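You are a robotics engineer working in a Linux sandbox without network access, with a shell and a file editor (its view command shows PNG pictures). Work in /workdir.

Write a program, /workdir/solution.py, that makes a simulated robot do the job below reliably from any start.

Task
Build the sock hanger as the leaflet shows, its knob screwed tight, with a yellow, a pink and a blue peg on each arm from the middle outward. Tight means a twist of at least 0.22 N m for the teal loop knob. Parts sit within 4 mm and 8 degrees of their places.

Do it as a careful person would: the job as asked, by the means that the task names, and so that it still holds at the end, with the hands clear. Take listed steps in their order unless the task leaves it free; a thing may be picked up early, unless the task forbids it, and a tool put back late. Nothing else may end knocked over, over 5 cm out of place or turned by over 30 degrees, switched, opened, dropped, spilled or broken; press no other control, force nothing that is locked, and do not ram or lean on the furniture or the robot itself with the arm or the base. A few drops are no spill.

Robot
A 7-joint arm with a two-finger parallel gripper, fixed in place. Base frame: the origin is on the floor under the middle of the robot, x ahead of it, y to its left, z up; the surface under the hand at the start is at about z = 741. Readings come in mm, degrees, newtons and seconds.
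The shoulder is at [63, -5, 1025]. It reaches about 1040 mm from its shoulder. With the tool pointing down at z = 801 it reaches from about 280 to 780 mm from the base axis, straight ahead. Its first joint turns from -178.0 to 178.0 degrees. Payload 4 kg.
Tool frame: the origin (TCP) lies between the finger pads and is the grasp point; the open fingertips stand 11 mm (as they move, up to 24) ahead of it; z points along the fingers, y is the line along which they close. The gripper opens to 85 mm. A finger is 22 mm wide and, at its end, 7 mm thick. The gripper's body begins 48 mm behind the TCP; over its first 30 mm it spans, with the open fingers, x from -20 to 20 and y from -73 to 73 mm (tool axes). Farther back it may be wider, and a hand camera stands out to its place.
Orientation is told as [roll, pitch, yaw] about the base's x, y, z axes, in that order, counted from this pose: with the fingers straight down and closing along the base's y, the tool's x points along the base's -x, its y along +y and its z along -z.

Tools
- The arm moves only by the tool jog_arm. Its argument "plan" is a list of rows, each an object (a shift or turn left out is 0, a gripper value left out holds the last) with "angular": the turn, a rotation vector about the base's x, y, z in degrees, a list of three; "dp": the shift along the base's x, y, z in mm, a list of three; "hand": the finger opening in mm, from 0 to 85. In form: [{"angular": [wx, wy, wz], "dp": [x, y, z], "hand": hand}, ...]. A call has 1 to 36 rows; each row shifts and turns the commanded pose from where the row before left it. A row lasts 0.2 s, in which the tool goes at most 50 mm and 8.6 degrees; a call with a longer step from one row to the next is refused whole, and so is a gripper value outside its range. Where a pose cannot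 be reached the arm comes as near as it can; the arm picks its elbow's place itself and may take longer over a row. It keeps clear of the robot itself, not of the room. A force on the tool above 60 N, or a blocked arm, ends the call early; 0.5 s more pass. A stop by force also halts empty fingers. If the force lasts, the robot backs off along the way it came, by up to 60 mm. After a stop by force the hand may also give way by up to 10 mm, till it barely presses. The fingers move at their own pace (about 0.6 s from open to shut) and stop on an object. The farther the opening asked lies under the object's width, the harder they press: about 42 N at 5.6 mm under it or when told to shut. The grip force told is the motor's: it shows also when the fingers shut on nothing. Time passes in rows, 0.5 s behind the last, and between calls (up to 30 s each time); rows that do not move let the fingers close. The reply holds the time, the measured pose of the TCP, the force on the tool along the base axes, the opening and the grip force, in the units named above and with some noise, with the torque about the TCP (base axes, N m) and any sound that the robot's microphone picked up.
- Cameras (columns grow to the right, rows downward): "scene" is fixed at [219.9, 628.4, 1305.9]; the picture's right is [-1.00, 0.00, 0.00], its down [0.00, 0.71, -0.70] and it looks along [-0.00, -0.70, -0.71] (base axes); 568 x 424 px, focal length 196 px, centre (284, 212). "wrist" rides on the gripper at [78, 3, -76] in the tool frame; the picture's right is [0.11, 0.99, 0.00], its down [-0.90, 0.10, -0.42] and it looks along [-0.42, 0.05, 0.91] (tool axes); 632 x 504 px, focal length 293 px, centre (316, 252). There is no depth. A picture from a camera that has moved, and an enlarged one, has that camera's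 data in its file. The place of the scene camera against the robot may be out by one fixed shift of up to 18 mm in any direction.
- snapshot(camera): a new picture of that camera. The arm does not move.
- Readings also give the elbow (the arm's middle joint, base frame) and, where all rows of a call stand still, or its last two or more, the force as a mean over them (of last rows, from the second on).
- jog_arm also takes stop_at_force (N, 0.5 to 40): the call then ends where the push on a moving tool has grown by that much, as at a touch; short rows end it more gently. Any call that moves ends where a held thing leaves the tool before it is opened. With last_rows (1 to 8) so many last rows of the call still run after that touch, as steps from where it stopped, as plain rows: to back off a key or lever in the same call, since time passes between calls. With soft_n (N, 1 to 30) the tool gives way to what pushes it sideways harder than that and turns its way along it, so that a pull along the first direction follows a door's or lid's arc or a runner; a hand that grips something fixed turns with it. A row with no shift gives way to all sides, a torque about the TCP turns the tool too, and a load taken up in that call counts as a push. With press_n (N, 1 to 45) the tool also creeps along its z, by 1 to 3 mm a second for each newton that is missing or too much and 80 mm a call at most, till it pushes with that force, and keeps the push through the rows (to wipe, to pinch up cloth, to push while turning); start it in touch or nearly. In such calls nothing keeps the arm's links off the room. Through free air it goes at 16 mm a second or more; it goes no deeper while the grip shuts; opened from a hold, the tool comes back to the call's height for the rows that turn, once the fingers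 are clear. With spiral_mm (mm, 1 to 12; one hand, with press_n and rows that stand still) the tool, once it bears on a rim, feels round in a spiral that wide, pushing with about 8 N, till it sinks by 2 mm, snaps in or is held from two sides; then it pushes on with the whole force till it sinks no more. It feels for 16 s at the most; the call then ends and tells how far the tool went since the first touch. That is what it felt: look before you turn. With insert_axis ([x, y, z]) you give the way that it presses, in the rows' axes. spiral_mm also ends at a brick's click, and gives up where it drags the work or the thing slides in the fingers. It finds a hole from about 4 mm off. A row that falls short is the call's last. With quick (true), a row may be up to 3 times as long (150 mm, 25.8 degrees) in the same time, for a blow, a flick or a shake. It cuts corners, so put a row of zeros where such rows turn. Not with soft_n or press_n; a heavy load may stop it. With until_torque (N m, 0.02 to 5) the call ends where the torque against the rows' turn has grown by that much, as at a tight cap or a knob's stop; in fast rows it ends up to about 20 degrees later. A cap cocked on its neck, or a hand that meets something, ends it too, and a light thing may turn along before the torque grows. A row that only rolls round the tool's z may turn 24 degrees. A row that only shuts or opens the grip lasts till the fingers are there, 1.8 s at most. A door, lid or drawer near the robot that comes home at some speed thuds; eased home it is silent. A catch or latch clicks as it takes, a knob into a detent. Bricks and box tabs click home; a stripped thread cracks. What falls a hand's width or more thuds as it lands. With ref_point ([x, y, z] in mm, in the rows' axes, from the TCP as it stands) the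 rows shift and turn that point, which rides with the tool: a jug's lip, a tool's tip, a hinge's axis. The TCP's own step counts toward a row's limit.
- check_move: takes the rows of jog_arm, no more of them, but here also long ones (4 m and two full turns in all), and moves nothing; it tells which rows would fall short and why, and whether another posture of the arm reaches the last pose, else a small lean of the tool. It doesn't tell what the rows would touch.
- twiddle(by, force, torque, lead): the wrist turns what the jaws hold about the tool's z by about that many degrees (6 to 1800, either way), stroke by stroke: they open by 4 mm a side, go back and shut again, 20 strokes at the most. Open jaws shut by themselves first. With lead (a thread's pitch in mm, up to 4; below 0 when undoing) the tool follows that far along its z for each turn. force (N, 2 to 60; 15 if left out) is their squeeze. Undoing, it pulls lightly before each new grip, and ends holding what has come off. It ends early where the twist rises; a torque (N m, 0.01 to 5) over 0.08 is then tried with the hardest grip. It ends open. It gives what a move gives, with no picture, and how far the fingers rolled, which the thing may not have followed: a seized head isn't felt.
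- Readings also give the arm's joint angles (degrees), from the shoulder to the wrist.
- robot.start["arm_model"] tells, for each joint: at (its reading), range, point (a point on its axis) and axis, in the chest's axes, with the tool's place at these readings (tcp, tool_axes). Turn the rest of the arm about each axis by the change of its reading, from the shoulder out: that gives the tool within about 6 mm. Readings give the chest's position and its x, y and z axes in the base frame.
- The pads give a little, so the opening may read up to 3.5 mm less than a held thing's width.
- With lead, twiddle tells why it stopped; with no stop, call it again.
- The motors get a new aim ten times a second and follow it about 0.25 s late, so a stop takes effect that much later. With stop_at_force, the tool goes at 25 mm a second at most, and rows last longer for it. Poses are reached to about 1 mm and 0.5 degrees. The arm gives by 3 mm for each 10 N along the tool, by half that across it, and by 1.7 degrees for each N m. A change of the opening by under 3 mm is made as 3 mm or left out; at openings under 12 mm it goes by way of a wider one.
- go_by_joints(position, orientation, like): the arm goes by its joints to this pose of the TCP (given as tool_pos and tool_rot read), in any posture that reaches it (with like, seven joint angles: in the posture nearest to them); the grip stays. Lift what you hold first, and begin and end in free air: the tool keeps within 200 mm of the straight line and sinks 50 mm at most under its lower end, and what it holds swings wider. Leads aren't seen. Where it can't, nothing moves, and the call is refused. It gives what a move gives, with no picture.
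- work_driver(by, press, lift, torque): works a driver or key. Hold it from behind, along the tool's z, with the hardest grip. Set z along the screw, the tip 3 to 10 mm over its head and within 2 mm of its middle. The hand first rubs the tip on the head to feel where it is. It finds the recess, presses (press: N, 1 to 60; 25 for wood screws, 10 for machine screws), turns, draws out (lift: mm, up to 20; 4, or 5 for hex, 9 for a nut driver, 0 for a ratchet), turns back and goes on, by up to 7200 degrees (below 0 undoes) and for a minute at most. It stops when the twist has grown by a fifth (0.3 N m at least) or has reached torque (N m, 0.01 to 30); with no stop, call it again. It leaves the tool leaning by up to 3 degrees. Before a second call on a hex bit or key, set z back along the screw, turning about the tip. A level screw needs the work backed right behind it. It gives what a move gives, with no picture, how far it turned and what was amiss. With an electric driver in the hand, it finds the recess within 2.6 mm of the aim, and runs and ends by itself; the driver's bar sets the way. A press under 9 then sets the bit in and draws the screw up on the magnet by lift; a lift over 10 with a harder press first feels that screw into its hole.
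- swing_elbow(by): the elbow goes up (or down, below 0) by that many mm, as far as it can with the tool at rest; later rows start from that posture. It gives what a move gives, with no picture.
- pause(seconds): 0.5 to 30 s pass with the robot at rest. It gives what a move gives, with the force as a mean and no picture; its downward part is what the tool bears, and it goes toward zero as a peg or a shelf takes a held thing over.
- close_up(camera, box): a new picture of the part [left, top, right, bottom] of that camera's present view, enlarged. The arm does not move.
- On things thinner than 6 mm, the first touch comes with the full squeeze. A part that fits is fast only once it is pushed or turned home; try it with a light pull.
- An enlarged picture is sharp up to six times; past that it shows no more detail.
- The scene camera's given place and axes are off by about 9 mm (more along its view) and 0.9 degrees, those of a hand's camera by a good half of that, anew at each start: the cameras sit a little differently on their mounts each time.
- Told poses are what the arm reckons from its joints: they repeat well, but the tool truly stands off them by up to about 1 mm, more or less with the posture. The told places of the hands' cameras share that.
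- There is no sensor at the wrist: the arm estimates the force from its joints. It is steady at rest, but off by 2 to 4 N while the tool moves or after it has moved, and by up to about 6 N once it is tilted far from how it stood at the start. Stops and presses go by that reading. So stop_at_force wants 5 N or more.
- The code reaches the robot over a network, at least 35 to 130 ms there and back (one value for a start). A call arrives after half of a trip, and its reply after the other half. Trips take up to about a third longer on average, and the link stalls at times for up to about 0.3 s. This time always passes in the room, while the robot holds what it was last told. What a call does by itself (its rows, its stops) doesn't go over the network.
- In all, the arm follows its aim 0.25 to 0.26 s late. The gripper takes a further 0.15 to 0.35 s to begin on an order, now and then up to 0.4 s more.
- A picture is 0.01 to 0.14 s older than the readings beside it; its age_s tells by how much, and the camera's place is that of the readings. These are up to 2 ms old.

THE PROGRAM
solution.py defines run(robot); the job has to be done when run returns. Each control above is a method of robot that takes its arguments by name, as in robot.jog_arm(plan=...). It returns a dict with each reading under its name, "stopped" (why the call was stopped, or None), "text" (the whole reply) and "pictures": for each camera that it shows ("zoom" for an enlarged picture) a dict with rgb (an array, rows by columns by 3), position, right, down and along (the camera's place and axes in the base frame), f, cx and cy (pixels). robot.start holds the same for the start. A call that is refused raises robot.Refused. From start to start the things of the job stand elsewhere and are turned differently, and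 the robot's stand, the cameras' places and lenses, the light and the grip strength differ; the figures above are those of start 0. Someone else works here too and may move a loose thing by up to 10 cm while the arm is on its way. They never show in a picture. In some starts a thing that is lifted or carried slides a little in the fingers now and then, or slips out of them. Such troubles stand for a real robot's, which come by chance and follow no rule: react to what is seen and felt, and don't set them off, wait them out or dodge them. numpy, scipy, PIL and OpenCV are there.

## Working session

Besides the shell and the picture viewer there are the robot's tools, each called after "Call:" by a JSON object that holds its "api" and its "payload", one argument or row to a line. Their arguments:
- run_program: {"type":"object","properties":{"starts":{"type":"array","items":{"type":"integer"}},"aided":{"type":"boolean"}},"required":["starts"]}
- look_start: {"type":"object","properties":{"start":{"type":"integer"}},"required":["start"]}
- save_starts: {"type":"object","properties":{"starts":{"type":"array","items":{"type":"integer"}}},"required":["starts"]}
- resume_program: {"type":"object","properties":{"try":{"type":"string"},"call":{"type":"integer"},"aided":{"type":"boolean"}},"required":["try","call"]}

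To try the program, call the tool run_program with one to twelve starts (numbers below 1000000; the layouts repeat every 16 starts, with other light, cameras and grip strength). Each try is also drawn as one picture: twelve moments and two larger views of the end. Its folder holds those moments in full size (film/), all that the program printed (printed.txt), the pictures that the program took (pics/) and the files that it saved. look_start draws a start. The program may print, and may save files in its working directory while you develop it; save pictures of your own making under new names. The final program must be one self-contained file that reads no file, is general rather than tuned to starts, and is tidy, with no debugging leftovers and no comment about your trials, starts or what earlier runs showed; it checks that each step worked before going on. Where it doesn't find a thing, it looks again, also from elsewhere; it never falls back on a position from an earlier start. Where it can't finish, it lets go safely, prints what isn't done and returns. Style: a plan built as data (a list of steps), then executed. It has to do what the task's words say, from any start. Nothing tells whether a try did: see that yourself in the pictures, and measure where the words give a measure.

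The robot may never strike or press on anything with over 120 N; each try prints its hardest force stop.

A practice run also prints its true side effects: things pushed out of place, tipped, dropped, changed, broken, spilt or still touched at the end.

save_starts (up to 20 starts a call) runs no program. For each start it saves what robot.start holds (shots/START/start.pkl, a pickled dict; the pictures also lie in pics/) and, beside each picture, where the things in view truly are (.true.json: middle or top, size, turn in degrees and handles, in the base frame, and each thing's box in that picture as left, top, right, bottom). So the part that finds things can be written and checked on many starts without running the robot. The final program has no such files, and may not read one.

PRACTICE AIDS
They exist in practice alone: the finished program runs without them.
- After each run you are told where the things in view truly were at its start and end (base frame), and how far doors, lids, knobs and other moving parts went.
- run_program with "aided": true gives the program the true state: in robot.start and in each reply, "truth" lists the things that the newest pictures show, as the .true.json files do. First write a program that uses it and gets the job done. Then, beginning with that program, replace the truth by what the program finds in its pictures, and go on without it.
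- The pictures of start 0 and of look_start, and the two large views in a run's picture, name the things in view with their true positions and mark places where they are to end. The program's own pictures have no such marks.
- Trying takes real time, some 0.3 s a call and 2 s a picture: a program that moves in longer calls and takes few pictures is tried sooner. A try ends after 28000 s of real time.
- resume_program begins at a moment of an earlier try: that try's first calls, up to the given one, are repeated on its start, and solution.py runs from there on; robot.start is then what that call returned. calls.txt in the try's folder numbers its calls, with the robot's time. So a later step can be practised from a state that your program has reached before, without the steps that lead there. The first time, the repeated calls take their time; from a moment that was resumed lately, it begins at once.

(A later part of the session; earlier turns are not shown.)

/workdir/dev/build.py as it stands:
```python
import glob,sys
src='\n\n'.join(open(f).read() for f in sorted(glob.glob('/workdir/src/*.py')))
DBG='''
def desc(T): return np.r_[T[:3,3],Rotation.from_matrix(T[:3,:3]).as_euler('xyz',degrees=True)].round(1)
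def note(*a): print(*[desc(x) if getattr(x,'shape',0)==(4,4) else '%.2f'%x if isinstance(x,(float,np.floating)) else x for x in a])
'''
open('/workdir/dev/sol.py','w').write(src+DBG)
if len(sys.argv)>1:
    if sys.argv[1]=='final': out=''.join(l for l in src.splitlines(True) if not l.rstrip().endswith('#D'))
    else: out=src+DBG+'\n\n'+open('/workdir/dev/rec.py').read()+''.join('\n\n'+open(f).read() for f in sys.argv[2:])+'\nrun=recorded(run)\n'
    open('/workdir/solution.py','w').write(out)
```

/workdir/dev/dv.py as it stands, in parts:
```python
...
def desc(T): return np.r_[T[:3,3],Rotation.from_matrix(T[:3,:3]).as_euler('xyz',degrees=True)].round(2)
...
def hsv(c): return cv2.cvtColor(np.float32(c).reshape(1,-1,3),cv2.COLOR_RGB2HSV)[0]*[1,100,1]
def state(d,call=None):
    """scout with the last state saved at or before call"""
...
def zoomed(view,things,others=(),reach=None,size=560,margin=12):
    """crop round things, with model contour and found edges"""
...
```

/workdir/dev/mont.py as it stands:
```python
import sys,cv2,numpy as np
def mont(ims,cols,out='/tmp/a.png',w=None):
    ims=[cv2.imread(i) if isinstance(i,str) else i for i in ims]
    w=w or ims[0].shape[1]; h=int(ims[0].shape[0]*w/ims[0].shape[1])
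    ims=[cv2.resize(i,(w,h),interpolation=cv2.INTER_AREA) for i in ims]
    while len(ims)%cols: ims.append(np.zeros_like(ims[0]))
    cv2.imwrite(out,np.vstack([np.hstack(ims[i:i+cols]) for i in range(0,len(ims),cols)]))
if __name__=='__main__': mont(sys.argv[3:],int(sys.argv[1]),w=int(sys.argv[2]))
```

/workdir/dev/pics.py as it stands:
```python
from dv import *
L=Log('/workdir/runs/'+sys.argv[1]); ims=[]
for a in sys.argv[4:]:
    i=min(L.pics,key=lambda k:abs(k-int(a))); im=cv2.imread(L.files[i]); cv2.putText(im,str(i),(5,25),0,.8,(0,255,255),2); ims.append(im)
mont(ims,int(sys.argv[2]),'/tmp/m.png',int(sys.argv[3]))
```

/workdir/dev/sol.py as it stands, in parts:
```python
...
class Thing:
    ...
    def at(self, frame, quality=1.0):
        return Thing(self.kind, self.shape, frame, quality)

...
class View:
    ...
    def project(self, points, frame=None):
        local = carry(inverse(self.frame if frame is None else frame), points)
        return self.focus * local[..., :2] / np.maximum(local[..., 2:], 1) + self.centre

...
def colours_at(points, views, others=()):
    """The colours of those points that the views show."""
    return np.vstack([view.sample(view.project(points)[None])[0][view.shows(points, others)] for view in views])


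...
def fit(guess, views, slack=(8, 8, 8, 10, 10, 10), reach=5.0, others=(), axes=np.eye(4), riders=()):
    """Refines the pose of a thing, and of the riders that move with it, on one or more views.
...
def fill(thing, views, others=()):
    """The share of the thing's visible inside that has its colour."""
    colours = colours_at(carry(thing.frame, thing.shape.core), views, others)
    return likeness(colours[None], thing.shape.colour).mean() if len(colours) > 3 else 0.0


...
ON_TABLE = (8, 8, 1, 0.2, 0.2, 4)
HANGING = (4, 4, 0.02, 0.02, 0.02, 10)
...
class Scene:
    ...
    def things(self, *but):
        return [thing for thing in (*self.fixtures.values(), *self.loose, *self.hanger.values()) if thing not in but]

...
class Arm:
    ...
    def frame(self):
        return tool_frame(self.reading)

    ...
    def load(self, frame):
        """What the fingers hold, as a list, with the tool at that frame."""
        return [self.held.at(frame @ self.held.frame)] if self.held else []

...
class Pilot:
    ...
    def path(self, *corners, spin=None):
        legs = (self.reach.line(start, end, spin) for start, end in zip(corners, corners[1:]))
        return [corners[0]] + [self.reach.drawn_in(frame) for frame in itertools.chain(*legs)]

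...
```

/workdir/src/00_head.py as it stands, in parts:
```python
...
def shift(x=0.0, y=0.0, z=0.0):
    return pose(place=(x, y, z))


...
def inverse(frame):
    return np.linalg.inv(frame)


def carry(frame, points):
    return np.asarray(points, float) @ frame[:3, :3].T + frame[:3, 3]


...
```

```bash
cd /workdir && cat runs/018_start0/out.txt | grep -v "hanger\|host\|lifted" | sed 's/None//; s/\.0,/,/g; s/  */ /g' | cut -c1-170
```

```text
[2] take blue peg [435.4 -0.4 807. 0. -0. 73.1] grip [ 0. 0. 26.5 -180. 0. -90. ] 11.55 0.00 10
[6] by joints [2.8, 8.5, 3.6, 87.6, -0.5, 84, -16.3] [ -0.08 8.58 0. 87.46 -0.02 83.98 -16.84] 
[10] seen [-0.7 0.6 0. 0. 0. 5.3] 0.73
[15] shut 11.50 [ 0.1 0. -0. -0.1 0. 0.2] [1.73 1.27 3.89]
[21] held [ 0.2 -0. 0. -0.6 1. 0.2] 0.95
[23] held [ 0. -0. 0. 0.2 -0.1 0.1] 0.95
[25] at 48 [-0.8 0.3 48.1 0.4 -0.2 0.3] [1.19 0.54 1.62] 0 ([478, 185, 838.0], 0)
[26] at 45 [-0.5 -0.5 45.3 -0.3 0.3 -0.2] [-0.13 -0.33 2.68] 0 ([478, 185, 838.0], 0)
[27] at 42 [-0.4 0.2 41.5 0.2 0.2 0.2] [0.46 0.07 2.97] 0 ([478, 185, 838.0], 0)
[28] at 39 [ 0.3 0. 38.6 0.1 -0.3 -0.2] [ 0.4 -0.22 3.72] 0 ([478, 185, 838.0], 0)
[29] at 35 [-0.4 0.2 35.6 0.2 0.2 0.2] [-0.26 -0.09 4.2 ] 0 ([478, 185, 838.0], 0)
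[30] at 30 [-0. 0. 30.6 -0.3 -0.1 -0. ] [-0.11 -2.15 4.02] 0 ([478, 185, 838.0], 0)
[31] at 24 [-0.2 -0. 24.2 -0.3 -0.1 -0. ] [-0.12 -1.53 3.58] 0 ([478, 185, 838.0], 0)
[32] at 16 [-0. 0.3 15.4 0.3 0.3 -0.1] [-1.97 -0.41 4.64] 0 ([478, 185, 838.0], 0)
[33] at 9 [-0.5 0.7 9.3 0.2 -0.3 -0. ] [-0.87 0.89 3.84] 0 ([478, 185, 838.0], 0)
[35] released [([478, 185, 838.0], 0)]
[37] again 11.50 [([478, 185, 838.0], 0)]
[38] at 4 [-0.5 -0.1 4.8 0.3 0.2 0. ] [0.99 0.81 3.74] 0 ([478, 185, 838.0], 0)
[39] at 1 [ 0.6 -0.3 0.5 -0.2 0.3 0. ] [ 0.76 -0.67 4.8 ] 0 ([478, 185, 838.0], 0)
[40] at 0 [-0.2 -0.2 -0.1 -0.4 -0.3 -0. ] [1.26 0.03 4.32] 0 ([478, 185, 838.0], 0)
[41] at -1 [-0.4 -0. -0.4 0.2 0.1 0. ] [ 0.22 -0.32 4.1 ] 0 ([478, 185, 838.0], 0)
[42] at -2 [-0.1 0.5 -1.3 0.1 0.1 0. ] [ 1.12 -0.56 5.23] 0 ([478, 185, 838.0], 0)
[43] at -3 [-0.1 0.1 -1.8 0.1 0.2 -0.1] [-0.04 -1.87 7.27] 0 ([478, 185, 838.0], 0)
[45] let go [([478, 185, 838.0], 0)]
[47] take blue peg [ 471.4 -163.2 806.9 0. -0. 73.1] grip [ 0. 0. 26.5 -180. 0. -90. ] 11.55 0.00 10
[52] seen [ 0.1 0.1 -0. 0. -0. 0.3] 0.80
[57] shut 11.50 [-0.1 -0.7 -0.3 -0.1 0.4 0.1] [1.07 0.38 2.24]
[63] held [ 0.2 0.6 0.1 -1. 0.9 0.2] 0.82
[65] held [-0. -0. 0. 0.1 0. 0.4] 0.88
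[67] at 48 [ 0.7 0.2 47.4 0. -0.2 -0. ] [0.95 0.87 1.29] 0 ([512, 41, 942.0], 1)
[68] at 45 [-0.6 -0.5 45.3 0.1 0.3 -0. ] [1.88 0.63 1.24] 0 ([513, 39, 940.0], 1)
[69] at 42 [ 0.5 -0.1 42.4 -0.1 -0.1 -0. ] [ 2.58 -1.11 0.99] 0 ([513, 40, 937.0], 1)
[70] at 39 [ 0.2 0. 38.9 0. -0.2 -0. ] [2.67 1.14 1.69] 0 ([512, 40, 933.0], 1)
[71] at 35 [ 0.4 -0.1 34.8 0. 0.2 -0. ] [1.01 0.64 2.87] 0 ([513, 40, 929.0], 1)
[72] at 30 [ 0.1 0.3 30.2 0. 0.3 -0. ] [ 1.79 -0.39 1.68] 0 ([512, 40, 925.0], 1)
[73] at 24 [ 0.2 0.3 24.4 -0.1 -0.2 -0. ] [0.54 0.78 1.09] 0 ([512, 40, 919.0], 1)
[74] at 16 [ 0.2 0.1 16.1 -0.1 -0.2 -0. ] [-0.9 -0.45 0.88] 0 ([513, 40, 911.0], 1)
[75] at 9 [-0.4 0. 8.4 0.5 0.2 -0. ] [-1.66 0.23 1.4 ] 0 ([513, 40, 903.0], 2)
[76] at 4 [ 0.2 -0.2 4.3 -0.1 -0.2 -0. ] [-2.13 -0.34 1.64] 0 ([513, 40, 899.0], 1)
[77] at 1 [-0.1 0.1 1.1 -0.1 0.3 -0. ] [-1.23 -0.58 2.74] 0 ([513, 40, 895.0], 1)
[78] at 0 [ 0. -0.1 0.1 -0.2 -0.2 -0. ] [-0.56 -0.16 3.44] 0 ([513, 40, 894.0], 1)
[79] at -1 [-0.1 -0.1 0.1 0.3 0.3 0.1] [-0.1 0.17 6.03] 0 ([513, 40, 894.0], 1)
[80] at -2 [-0. -0.1 -0. -0.3 -0.1 0.1] [-1.61 -0.33 9.5 ] 0 ([513, 40, 894.0], 1)
[81] at -3 [-0.2 -0.3 -0.1 -0.4 -0. 0.2] [-1.52 -0.32 12.96] 0 ([513, 40, 894.0], 1)
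[83] let go [([478, 185, 838.0], 0), ([513, 40, 894.0], 1)]
[85] take blue peg [ 485.5 -116.8 806.9 0. -0. 73.1] grip [ 0. 0. 26.5 -180. 0. -90. ] 11.55 0.00 10
[90] seen [-0.1 0.2 -0. -0. -0. -0.4] 0.86
[95] shut 11.50 [0.1 0.3 0.4 0.1 0.3 0.1] [ 1.13 -0.06 0.62]
[101] held [ 0.1 0.3 0. -0.7 0.6 0. ] 0.91
[103] held [ 0.1 0. -0. 0. 0.2 0.1] 0.99
[105] at 48 [-0. -0.1 48. -0.2 0.1 -0. ] [-0.22 -0.93 1.27] 0 ([478, 185, 838.0], 0)
[106] at 45 [-0.2 -0.4 44.6 0.2 -0.5 -0. ] [-0.83 0.31 1.14] 0 ([478, 185, 838.0], 0)
[107] at 42 [-0.3 -0.4 43. -0.2 0.1 -0. ] [ 0.46 -0.43 0.11] 0 ([478, 185, 838.0], 0)
[108] at 39 [-0.5 -0.4 38. 0.3 0. -0. ] [ 1.88 -0.79 0.26] 0 ([478, 185, 838.0], 0)
[109] at 35 [ 0. 0.7 35.3 -0.2 0.1 0.1] [1.42 0.51 0.98] 0 ([478, 185, 838.0], 0)
[110] at 30 [-0.1 -0.5 30.5 -0.2 0.2 0.1] [2.66 0.14 2. ] 0 ([478, 185, 838.0], 0)
[111] at 24 [ 0.1 -0.3 24.1 0.3 0.1 0.1] [0.5 1.37 1.69] 0 ([478, 185, 838.0], 0)
[112] at 16 [ 0.2 0.5 16. 0.2 -0.4 -0. ] [-0.44 0.04 2.68] 0 ([478, 185, 838.0], 0)
[113] at 9 [-0.3 -0.5 8.9 -0. -0.1 -0.2] [-0.6 0.18 1.62] 0 ([478, 185, 838.0], 0)
[114] at 4 [-0.3 0.2 3.9 -0. -0.1 -0.2] [-0.12 0.9 2.27] 0 ([478, 185, 838.0], 0)
[115] at 1 [ 0.8 0.5 1. -0. 0. 0.3] [ 1.19 -0.2 2.52] 0 ([478, 185, 838.0], 0)
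[116] at 0 [-0.1 -0.5 0.1 -0. -0.1 -0.2] [-0.6 -1.43 3.41] 0 ([478, 185, 838.0], 0)
[117] at -1 [-0.1 -0.6 -0.7 -0. 0. -0.2] [ 0.08 -1.44 4.61] 0 ([478, 185, 838.0], 0)
[118] at -2 [-0.2 0.4 -1. -0. 0.5 0.3] [-0.45 0.82 4.83] 0 ([478, 185, 838.0], 0)
[119] at -3 [-0.1 0.4 -1.3 0.1 -0.2 -0.1] [-1.13 -0.77 9.5 ] 0 ([478, 185, 838.0], 0)
[121] let go [([478, 185, 838.0], 0), ([513, 40, 894.0], 1)]
[123] take pink peg [ 549.7 -187. 806.9 0. -0. 73.1] grip [ 0. 0. 26.5 -180. 0. -90. ] 11.55 0.00 10
[128] seen [-0.1 0.2 -0. 0. -0. 0.1] 0.96
[133] shut 11.50 [ 0.4 -0.1 0.5 0.4 -0.3 -0.2] [0.98 0.65 2.24]
[139] held [ 0.4 0.4 0.1 -0.7 0.6 0.2] 0.88
[141] held [-0. -0.1 0.1 0.1 -0.1 0.2] 0.88
[143] at 48 [ 0.4 -0.3 48.3 -0. -0.3 -0.2] [-0.03 -0.6 1.54] 0 ([451, 294, 943.0], 1)
[144] at 45 [-1.2 0.5 45.5 0.1 0.2 -0.3] [0.51 0.27 2.12] 0 ([451, 292, 940.0], 1)
[145] at 42 [ 0.3 0.6 41.5 0.1 0.2 0.2] [ 0.34 -1.18 1.28] 0 ([450, 293, 936.0], 1)
[146] at 39 [-0.8 0. 39.8 -0.1 -0.3 -0.3] [0.75 0.11 1.11] 0 ([452, 292, 934.0], 1)
[147] at 35 [-0.3 0.6 35. -0. 0.2 0.2] [ 0.98 -1.7 1.85] 0 ([451, 293, 929.0], 1)
[148] at 30 [-0.2 0.4 29.9 0.2 -0.1 -0.1] [ 0.23 -1.03 3.56] 0 ([451, 293, 924.0], 1)
[149] at 24 [-0.3 -0.5 23.7 0.1 -0.1 -0.1] [ 0.06 -1.36 2.62] 0 ([452, 293, 918.0], 1)
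[150] at 16 [-0.2 -0.3 16.2 0.2 -0.1 -0.1] [ 1.81 -0.81 3.81] 0 ([451, 293, 911.0], 1)
[151] at 9 [-0.1 -0.1 9.4 -0.2 0. -0.1] [ 0.97 -1.34 3.22] 0 ([451, 293, 904.0], 1)
[152] at 4 [ 0.3 0.5 3.6 -0.3 0. -0.1] [ 2.39 -0.83 2.46] 0 ([451, 293, 898.0], 1)
[153] at 1 [ 0.1 -0.7 0.9 0.2 -0.2 -0.1] [ 2.32 -1.39 4.31] 0 ([452, 293, 895.0], 1)
[154] at 0 [0.1 0.6 0.3 0.3 0.3 0.4] [ 2.23 -1.08 4.39] 0 ([451, 293, 895.0], 1)
[155] at -1 [ 0.3 0.2 -0.4 0.2 -0.1 -0.1] [ 0.05 -1.02 5.54] 0 ([451, 293, 894.0], 1)
[156] at -2 [ 0.3 0.2 -0.5 -0.3 0. -0.1] [-0.62 0.07 8.19] 0 ([451, 293, 894.0], 1)
[157] at -3 [ 0.4 0.1 -0.5 -0.1 -0.2 -0.1] [-1.28 -0.5 11.57] 0 ([451, 293, 894.0], 1)
[159] let go [([478, 185, 838.0], 0), ([451, 293, 895.0], 1), ([513, 40, 894.0], 1)]
[165] press 4 3.69 [1.09 1.32 1.9 ] [([478, 185, 838.0], 0), ([451, 293, 895.0], 1)]
[166] press 2 2.99 [0.91 1.38 2.48] [([478, 185, 838.0], 0), ([451, 293, 895.0], 1)]
[167] press 1 0.49 [0.82 1.68 2.9 ] [([478, 185, 838.0], 0), ([451, 293, 895.0], 1)]
[168] press 0 0.39 [0.55 2.09 3.57] [([478, 185, 838.0], 0), ([451, 293, 895.0], 1)]
[169] press -1 0.19 [-0.75 -0.21 5.9 ] [([478, 185, 838.0], 0), ([451, 293, 894.0], 1)]
[170] press -2 0.19 [-1.86 -1.67 8.86] [([478, 185, 838.0], 0), ([451, 293, 894.0], 1)]
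[171] press -3 -0.31 [-2.35 -1.26 12.16] [([478, 185, 839.0], 0), ([451, 293, 895.0], 1)]
[172] press -4 -0.51 [-1.67 0.34 15.52] [([478, 185, 839.0], 0), ([451, 293, 895.0], 1)]
[173] press -5 -0.91 [-0.53 0.66 19.48] [([479, 185, 839.0], 1), ([453, 293, 895.0], 1)]
[174] press -6 -1.21 [ 2.28 0.52 23.86] [([479, 185, 839.0], 1), ([453, 293, 895.0], 2)]
[175] press -8 -1.61 [ 6.34 2.48 30.45] [([479, 186, 840.0], 1), ([453, 294, 896.0], 2)]
[176] press -10 -2.51 [11.68 3.07 40.17] [([480, 186, 840.0], 2), ([455, 294, 896.0], 2)]
[177] press -12 0.29 [18.53 2.79 50.45] [([477, 185, 838.0], 0), ([451, 293, 894.0], 1)]
[178] press -8 0.09 [ 2.67 0.57 16.13] [([477, 185, 838.0], 0), ([451, 293, 894.0], 1)]
[179] press -4 -0.11 [ 8.8 3.93 19.71] [([477, 185, 838.0], 0), ([451, 293, 894.0], 1)]
[180] press 0 -0.01 [12.71 6.01 18.85] [([477, 185, 838.0], 0), ([451, 293, 894.0], 1)]
[181] press 4 0.19 [ 9.14 3.1 16.32] [([477, 185, 838.0], 0), ([451, 293, 894.0], 1)]
[182] press 30 17.09 [ 0.6 -0.21 0.46] [([477, 185, 838.0], 0), ([451, 293, 895.0], 1)]
```

```bash
cd /workdir && for s in 1 6; do grep -B3 "no longer" runs/016_start$s/out.txt | cut -c1-160; done; head -20 runs/016_start4/out.txt | cut -c1-200; tail -8 runs/016_start4/out.txt | cut -c1-200; grep twists -A1 runs/016_start*/out.txt | cut -c1-400
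```

```text
[44] take arm [453.3 519.  784.3   0.1   0.2   2. ] grip [ 60.    0.   20.5 180.    0.  180. ] 26.00 0.25 10
[48]   hanger [ 0.1 -0.  -0.   0.   0.  -0.2] 0.98
[50]   seen [ 1.3 -3.2 -0.4  0.2 -0.3 -0.4] 0.04
[50] Trying again to set the four arms into the hub, as the arm is no longer where it was.
--
[366] take yellow peg [ 498.2 -231.   815.9   -0.     0.1   78.8] grip [   0.     0.    26.5 -180.     0.   -90. ] 11.91 0.00 10
[369]   hanger [ 0.2  0.7 -0.   0.  -0.   0. ] 0.99
[371]   seen [ 0.7  3.9  0.   0.  -0.  -0.2] 0.37
[371] Trying again to hang a yellow peg in each inner slot, as the yellow peg is no longer where it was.
--
[399] take yellow peg [ 600.8 -149.1  815.8   -0.     0.1   78.8] grip [   0.     0.    26.5 -180.     0.   -90. ] 11.91 0.00 10
[404]   hanger [-0.   0.4 -0.  -0.  -0.   0.1] 0.96
[406]   seen [ 0.9  0.2  0.  -0.  -0.   1.3] 0.29
[406] Trying again to hang a yellow peg in each inner slot, as the yellow peg is no longer where it was.
--
[420] take yellow peg [ 674.2 -214.8  815.9   -0.     0.1   78.8] grip [   0.     0.    26.5 -180.     0.   -90. ] 11.91 0.00 10
[425]   hanger [-0.4 -0.5 -0.  -0.   0.   0. ] 0.94
[427]   seen [ 0.5  2.4  0.  -0.  -0.   0.8] 0.33
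[427] Trying again to hang a yellow peg in each inner slot, as the yellow peg is no longer where it was.
--
[455] take yellow peg [ 498.2 -231.   815.9   -0.     0.1   78.8] grip [   0.     0.    26.5 -180.     0.   -90. ] 11.91 0.00 10
[460]   hanger [ 0.4  0.4 -0.  -0.  -0.   0. ] 0.99
[462]   seen [ 1.   1.4  0.  -0.  -0.   3.4] 0.28
[462] Trying again to hang a yellow peg in each inner slot, as the yellow peg is no longer where it was.
--
[476] take yellow peg [ 693.7 -116.4  815.8   -0.     0.1   78.8] grip [   0.     0.    26.5 -180.     0.   -90. ] 11.91 0.00 10
[480]   hanger [ 0.   0.1 -0.  -0.   0.   0. ] 1.00
[482]   seen [-0.4  3.6  0.   0.  -0.  -0.4] 0.34
[482] Trying again to hang a yellow peg in each inner slot, as the yellow peg is no longer where it was.
--
[496] take yellow peg [ 600.8 -149.1  815.8   -0.     0.1   78.8] grip [   0.     0.    26.5 -180.     0.   -90. ] 11.91 0.00 10
[500]   hanger [ 0.   0.4 -0.  -0.  -0.   0. ] 0.96
[502]   seen [ 0.8  0.4  0.  -0.  -0.   1.4] 0.29
[502] Stopped, as the yellow peg is no longer where it was. Not done: hang a yellow peg in each inner slot; hang a pink peg in each middle slot; hang a blue peg
[270] take yellow peg [553.9 -53.1 795.2  -0.    0.2 -65.2] grip [  0.    0.   26.5 180.    0.   90. ] 11.35 0.00 10
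[273]   hanger [ 0.1  0.3 -0.  -0.  -0.  -0.3] 0.98
[275]   seen [-0.2  3.3 -0.  -0.  -0.   0. ] 0.32
[275] Trying again to hang a yellow peg in each inner slot, as the yellow peg is no longer where it was.
--
[326] take yellow peg [ 427.3 -164.2  795.1   -0.     0.2  -65.2] grip [   0.     0.    26.5 -180.     0.   -90. ] 11.35 0.00 10
[330]   hanger [ 0.3  0.3 -0.  -0.  -0.   0.3] 0.91
[332]   seen [ 0.3  2.5  0.   0.   0.  -0.5] 0.33
[332] Trying again to hang a yellow peg in each inner slot, as the yellow peg is no longer where it was.
[27] Looking again, as the views of the stand do not agree.
[58] Looking again, as the views of the stand do not agree.
[58] Trying again to find the kit, as the kit was not found.
[91] Looking again, as the arms are not in sight.
[104] Looking again, as the arms are not in sight.
[104] Trying again to find the kit, as the kit was not found.
[120] stock arm [519.6 607.2 787.2   0.7   0.3  -5.9] 0.96
[120] stock arm [526.1 648.1 785.9   5.9   0.3   0.3] 0.96
[120] stock arm [521.6 537.9 785.9  -7.7   0.2  -0.5] 0.87
[128] stock arm [510.7 487.6 785.3  -0.2  -0.1  -1.9] 0.98
[128] stock cover [ 730.5  596.7  767.5    0.3    1.8 -178.7] 0.95
[136] stock knob [729.3 495.  758.5   1.   -0.3 -87.6] 0.86
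[136] scale 100.64 table 749.48 fix [-0.3 -7.6  3.2 -0.2  0.  -0.1]
[136] SAVED arm
[136] take arm [510.7 487.6 785.3  -0.2  -0.1  -1.9] grip [ 45.    0.   20.6 180.    0.  180. ] 25.26 0.00 7
[140]   hanger [ 0.5  0.4 -0.  -0.   0.  -0.1] 1.00
[142]   seen [-0.1  0.2  0.2  0.   0.2  0. ] 0.94
[147]   shut 25.20 [-0.   0.2  0.6 -0.   0.3  0.1] [ 1.38 -0.46  1.05]
[148]   lifted 25.20 [ 1.05  0.88 -0.54] None
[151]   hanger [-0.3 -0.2 -0.   0.   0.  -0. ] 0.89
[301] SAVED knob
[301] Trying again to set the knob on the stud, as the part is out of the hand's reach.
[304]   hanger [-0.1 -1.2  0.  -0.   0.   0.1] 0.87
[311] SAVED knob
[311] Trying again to set the knob on the stud, as the part is out of the hand's reach.
[314]   hanger [ 0.1  2.2 -0.   0.   0.   0.2] 0.87
[321] SAVED knob
[321] Stopped, as the part is out of the hand's reach. Not done: set the knob on the stud; screw the knob tight; hang a yellow peg in each inner slot; hang a pink peg in each middle slot; hang a blue 
runs/016_start0/out.txt:[231] twists [0.21 0.16 0.19 0.31 0.29 0.22 0.36 0.33 0.15 0.17 0.14 0.32 0.24 0.23 0.36 0.41 0.54 0.47] [0.34 2.34 1.81]
runs/016_start0/out.txt-[237]   hanger [-0.1  0.1  0.  -0.  -0.  -0.9] 0.97
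--
runs/016_start1/out.txt:[356] twists [ 0.07  0.01 -0.04 -0.07 -0.11 -0.01  0.02  0.05  0.02 -0.02  0.02  0.09  0.04  0.14  0.04  0.11  0.02  0.05  0.08  0.08  0.08  0.06  0.07  0.08  0.1   0.17  0.13  0.16  0.08  0.12  0.16  0.18  0.22
runs/016_start1/out.txt-  0.19  0.15  0.2   0.22  0.2   0.37  0.36  0.53  0.77] [ 0.83 -0.43  4.14]
--
runs/016_start6/out.txt:[260] twists [-0.03  0.03  0.15  0.23  0.38  0.24  0.27  0.38  0.34  0.38  0.49  0.5 ] [-0.87 -1.01  0.53]
runs/016_start6/out.txt-[266]   hanger [ 0.2  1.  -0.  -0.   0.  -0.7] 0.82
```

```bash
cd /workdir && cat > dev/t24.py <<'E'
from dv import *
ims=[]
for d,i in (('016_start1',50),('016_start1',371),('016_start1',406),('016_start6',275),('016_start6',332),('016_start0',549)):
    S=state(d,i); v=S.v(i); sc=S.scene
    t=min(sc.loose,key=lambda t:np.linalg.norm(v.project(t.middle)-v.size/2))
    s=fit(t,[v],HANGING,4,sc.things(t)); print(d,i,t.kind,s.quality,fill(s,[v],sc.things(t)),S.arm.balance,hsv(np.median(colours_at(carry(s.frame,s.shape.core),[v],sc.things(t)),0)))
    ims.append(zoomed(v,[s],sc.things(t),reach=2,size=500,margin=40))
mont(ims,3,'/tmp/m.png',500)
E
python3 dev/t24.py
```

```text
016_start1 50 arm 0.14201324 0.21551615 [0.93 0.98 1.1 ] [[188.05  15.08  57.01]]
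016_start1 371 yellow peg 0.48596698 0.65 [0.93 0.98 1.1 ] [[ 46.67  68.19 143.82]]
016_start1 406 yellow peg 0.3871719 0.575 [0.93 0.98 1.1 ] [[ 46.51  70.26 130.01]]
016_start6 275 yellow peg 0.62907743 0.45631304 [0.91 0.99 1.12] [[ 45.6   53.51 228.52]]
016_start6 332 yellow peg 0.48923197 0.6488191 [0.91 0.99 1.12] [[ 36.88  68.29 120.6 ]]
016_start0 549 pink peg 0.75838643 1.0 [0.92 0.98 1.12] [[345.66  44.56 193.87]]
```

View /tmp/m.png

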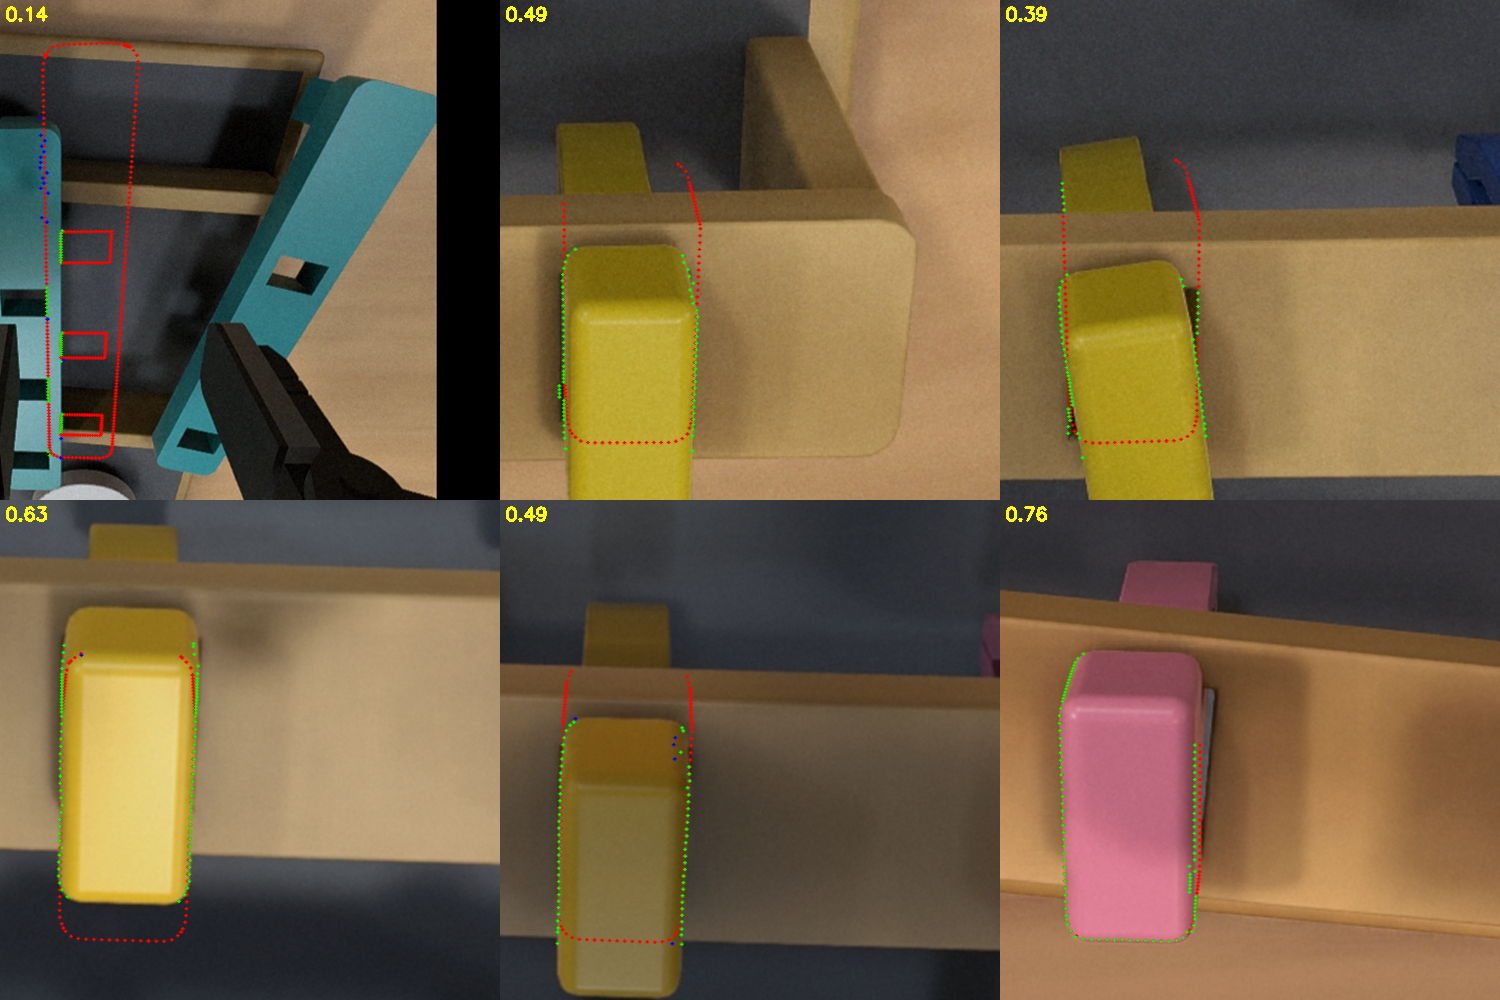

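```bash
cd /workdir && cat > dev/t25.py <<'E'
from dv import *
for d in sorted(glob.glob('/workdir/runs/01[0-6]_*'))+sorted(glob.glob('/workdir/runs/00[6-9]_*')):
    fs=sorted(int(os.path.basename(f)[5:-4]) for f in glob.glob(d+'/state*.pkl'))
    if not fs: continue
    try: S=state(d,fs[0])
    except Exception as e: print(d,'x'); continue
    sc=S.scene; T={}
    for n,kw,r in S.L.L[:fs[0]]:
        for t in r.get('truth',[]):
            if 'hanging peg' in t['name']: T[tuple(np.round(np.array(t['centre'])/8))]=t
    if not T: continue
    rk=sc.fixtures['rack']; P=carry(inverse(rk.frame),[t['centre'] for t in T.values()]); i=np.round(P[:,0]/81.8); j=np.round(P[:,1]/48.4-.5)+.5
    print(d[-11:],round(sc.scale,3),np.polyfit(i,P[:,0],1),np.polyfit(j,P[:,1],1),P[:,2].mean().round(1),desc(rk.frame))
cal=pickle.load(open('/workdir/dev/cal.pkl','rb'))
for d,(fix,hub,scale) in cal.items():
    T=pickle.load(open(d+'/log.pkl','rb'))[0][2]['truth']; P=np.array([t['centre'] for t in T if 'hanging peg' in t['name']]); D=np.linalg.norm(P[:,None]-P,axis=2)
    print(d[-11:],round(scale,3),len(P),(D[(D>42)&(D<55)].mean()/scale).round(1),(D[(D>72)&(D<89)].mean()/scale).round(1),sorted(set(t['name'] for t in T)) if d.endswith('0') else '')
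E
python3 dev/t25.py
```

```text
Traceback (most recent call last):
  File "/workdir/dev/t25.py", line 3, in <module>
    fs=sorted(int(os.path.basename(f)[5:-4]) for f in glob.glob(d+'/state*.pkl'))
  File "/workdir/dev/t25.py", line 3, in <genexpr>
    fs=sorted(int(os.path.basename(f)[5:-4]) for f in glob.glob(d+'/state*.pkl'))
              ~~~^^^^^^^^^^^^^^^^^^^^^^^^^^^
ValueError: invalid literal for int() with base 10: ''
```

```bash
cd /workdir && sed -i "s#/state\*.pkl#/state[0-9]*.pkl#" dev/t25.py dev/dv.py && python3 dev/t25.py
```

```text
/011_start0 1.001 [81.98 -0.71] [48.26 -1.07] 39.9 [492.58 -93.34 750.07   0.06  -0.01 -16.98]
/011_start9 1.037 [85.01 -4.95] [49.91  0.36] 40.8 [ 659.54 -121.78  741.19   -0.09   -0.06    7.05]
/013_start0 1.001 [81.98 -0.6 ] [48.26 -0.72] 39.9 [492.35 -93.66 750.09   0.04   0.01 -16.98]
/013_start9 1.004 [82.11 -0.25] [48.5  -0.49] 39.1 [ 642.99  -46.53  740.93    0.12   -0.01 -163.82]
/014_start0 1.001 [81.98 -0.6 ] [48.26 -0.72] 39.9 [492.35 -93.66 750.09   0.04   0.01 -16.98]
/015_start0 1.001 [81.98 -0.56] [48.25 -0.68] 39.9 [492.35 -93.66 750.09   0.04   0.01 -16.98]
/016_start0 1.0 [81.99 -0.8 ] [48.25 -0.78] 40.1 [492.54 -93.66 749.91   0.02   0.03 -16.93]
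/016_start1 1.036 [ 84.86 -12.13] [49.81  0.06] 40.2 [ 595.96 -173.78  756.79   -0.07   -0.03  -11.23]
/016_start4 1.006 [82.8  -0.63] [48.61 -0.34] 39.2 [615.29 -15.12 759.79   0.03  -0.07 173.64]
/016_start6 0.987 [80.96 -7.63] [47.41  0.48] 40.0 [ 470.51  -65.16  739.03   -0.16   -0.   -155.21]
/008_start0 0.996 9 48.5 82.3 ['blue hanging peg', 'pink hanging peg', 'sock hanger stand', 'teal hanger arm', 'teal loop knob', 'white hub cover', 'yellow hanging peg']
/008_start1 1.039 9 48.1 81.7 
/008_start2 0.973 9 47.9 81.8 
/008_start3 0.986 9 48.3 82.1 
/008_start4 1.007 9 48.7 82.3 
/008_start5 0.989 9 48.5 82.0 
/008_start6 0.991 9 47.9 81.7 
/008_start7 0.999 9 48.5 81.8 
/009_start9 1.005 9 48.2 81.4 
009_start11 1.035 9 48.3 82.2 
009_start12 0.981 9 48.3 81.8 
009_start14 0.976 9 48.4 82.4 
```

```bash
cd /workdir && cat > dev/t26.py <<'E'
from dv import *
ims=[]
for d,dx in (('016_start1',-12.1),('016_start6',-7.6)):
    S=state(d,44 if '1' in d[-1] else 66); rk=S.scene.fixtures['rack']
    ks=[i for i in S.L.pics if 10<i<44 and np.linalg.norm(S.v(i).project(rk.middle)-(316,252))<120][:2]; print(ks); vs=[S.v(i) for i in ks]
    for off in (0,dx):
        r=fit(rk.at(rk.frame@shift(off)),vs,ON_TABLE,8); print(desc(inverse(rk.frame)@r.frame),r.quality)
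        ims.append(zoomed(vs[0],[r],reach=3,size=700))
mont(ims,2,'/tmp/m.png',700)
E
ls runs/016_start6/*.pkl | head -20; python3 dev/t26.py
```

```text
runs/016_start6/log.pkl
runs/016_start6/state120.pkl
runs/016_start6/state146.pkl
runs/016_start6/state173.pkl
runs/016_start6/state207.pkl
runs/016_start6/state233.pkl
runs/016_start6/state270.pkl
runs/016_start6/state326.pkl
runs/016_start6/state61.pkl
runs/016_start6/state94.pkl
[11, 24]
[ 2.81  0.43 -0.18 -0.05 -0.    0.21] 0.22283025
[-12.58   0.29  -0.53  -0.09   0.13   0.01] 0.5678697
[27, 31]
[-3.81 -0.03  0.12 -0.02 -0.01 -0.  ] 0.20282187
[-8.19 -0.04  0.22  0.08 -0.03  0.01] 0.46259448
```

View /tmp/m.png

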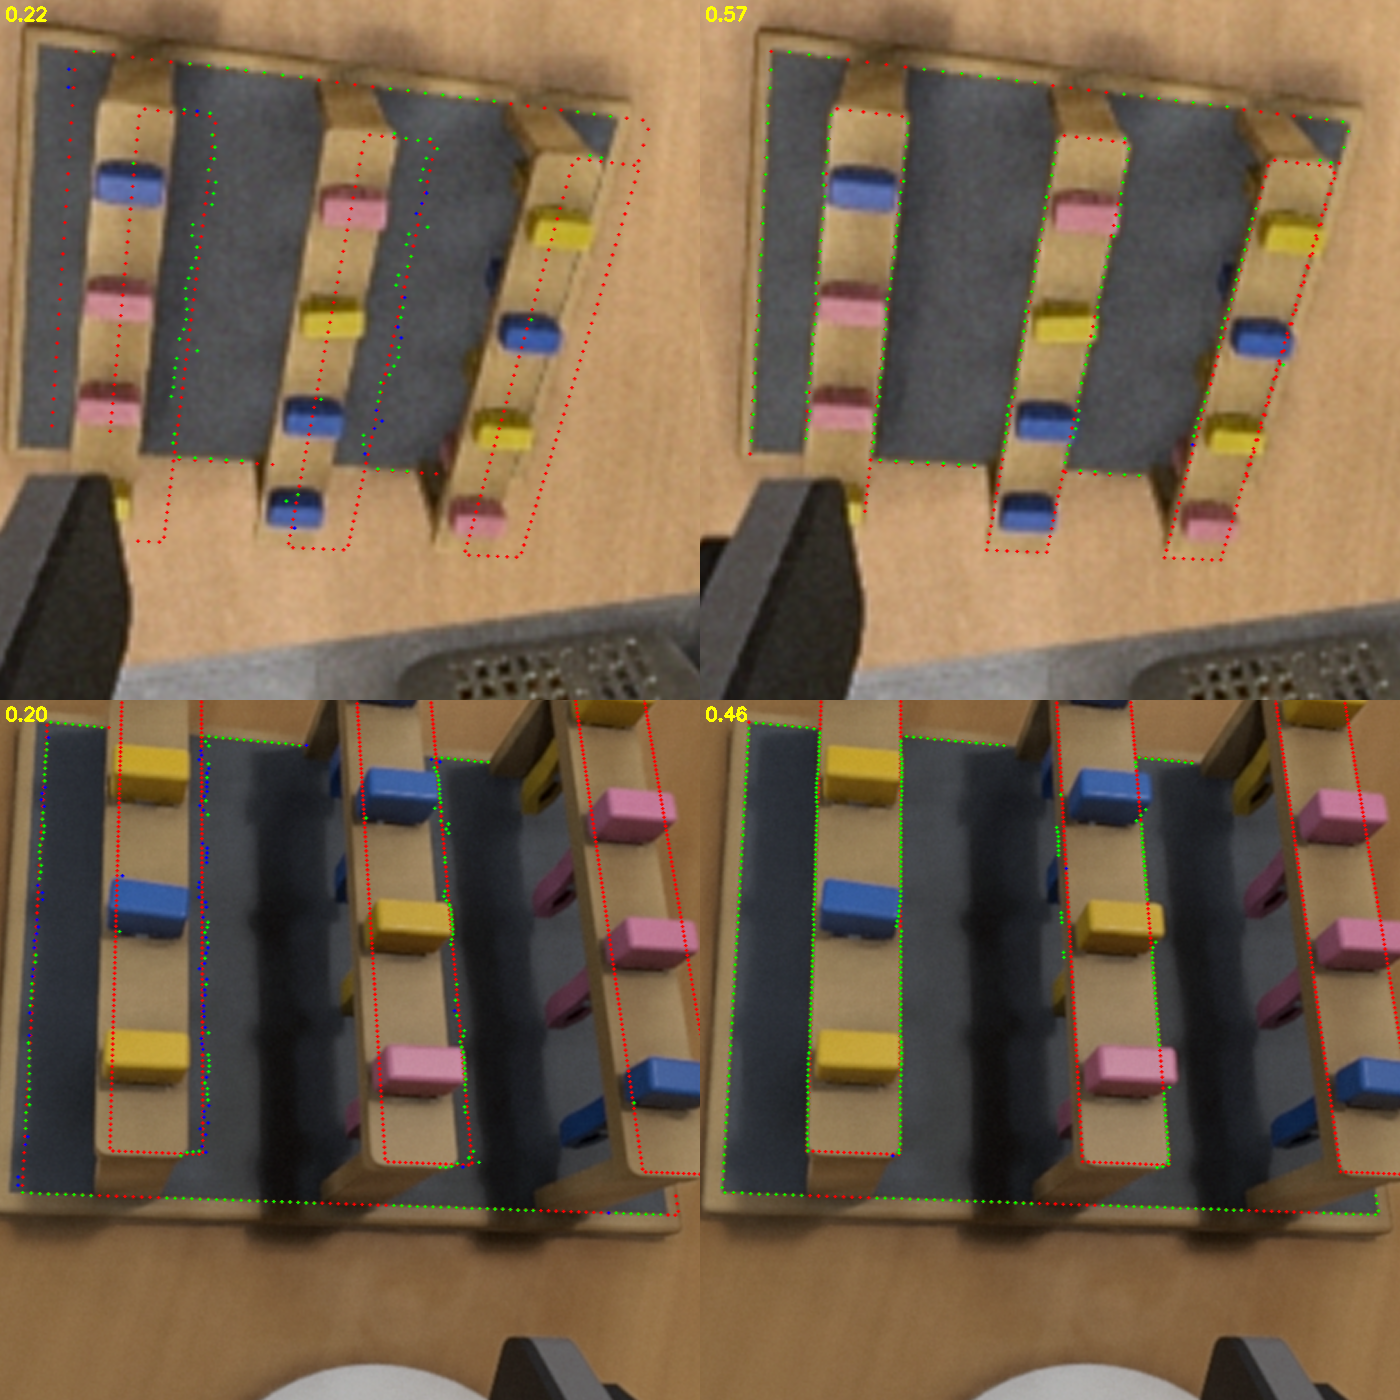

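```bash
cd /workdir && cat > dev/t27.py <<'E'
from dv import *
S=state('016_start4',136); L=S.L; last={}
for i,(n,kw,r) in enumerate(L.L):
    for t in r.get('truth',[]):
        if t['name'] in('sock hanger stand','teal loop knob','white hub cover'):
            c=np.array(t['centre'])
            if t['name'] not in last or np.linalg.norm(c-last[t['name']])>6 and i<270: print(i,n,t['name'],c,t['yaw'],r.get('tool_pos')); last[t['name']]=c
print(L.pics[:50]); print(desc(S.scene.fixtures['leaflet'].frame),desc(S.scene.fixtures['tray'].frame))
E
python3 dev/t27.py; python3 dev/pics.py 016_start4 4 470 3 6 8 12 14 17 19 24 62 64 95 108
```

```text
0 start sock hanger stand [628. 326. 848.] 115.0 [454.7, -65.4, 1119.7]
0 start white hub cover [732. 597. 771.] -101.0 [454.7, -65.4, 1119.7]
0 start teal loop knob [729. 496. 782.] -85.0 [454.7, -65.4, 1119.7]
256 jog_arm white hub cover [732. 598. 806.] -101.0 [727.3, 594.5, 823.2]
257 jog_arm white hub cover [ 705.  572. 1011.] -101.0 [700.1, 568.3, 1028.6]
258 jog_arm white hub cover [ 628.  326. 1008.] 178.0 [624.6, 329.7, 1025.6]
260 jog_arm white hub cover [629. 325. 964.] 178.0 [625.2, 328.3, 981.3]
262 jog_arm white hub cover [627. 326. 955.] 177.0 [623.4, 329.6, 972.8]
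266 jog_arm white hub cover [627. 326. 945.] 177.0 [623.6, 329.1, 963.1]
268 jog_arm white hub cover [628. 326. 927.] 177.0 [624.1, 329.8, 944.9]
[1, 5, 7, 9, 11, 13, 15, 17, 19, 21, 24, 27, 29, 31, 33, 35, 37, 39, 41, 43, 45, 48, 51, 54, 58, 62, 64, 66, 68, 71, 74, 76, 78, 80, 83, 87, 91, 94, 96, 98, 100, 102, 104, 107, 109, 111, 113, 116, 120, 124]
[884.96 347.43 752.16  -0.02   0.28 -16.31] [627.84 557.87 759.27  -0.04  -0.01  -5.48]
```

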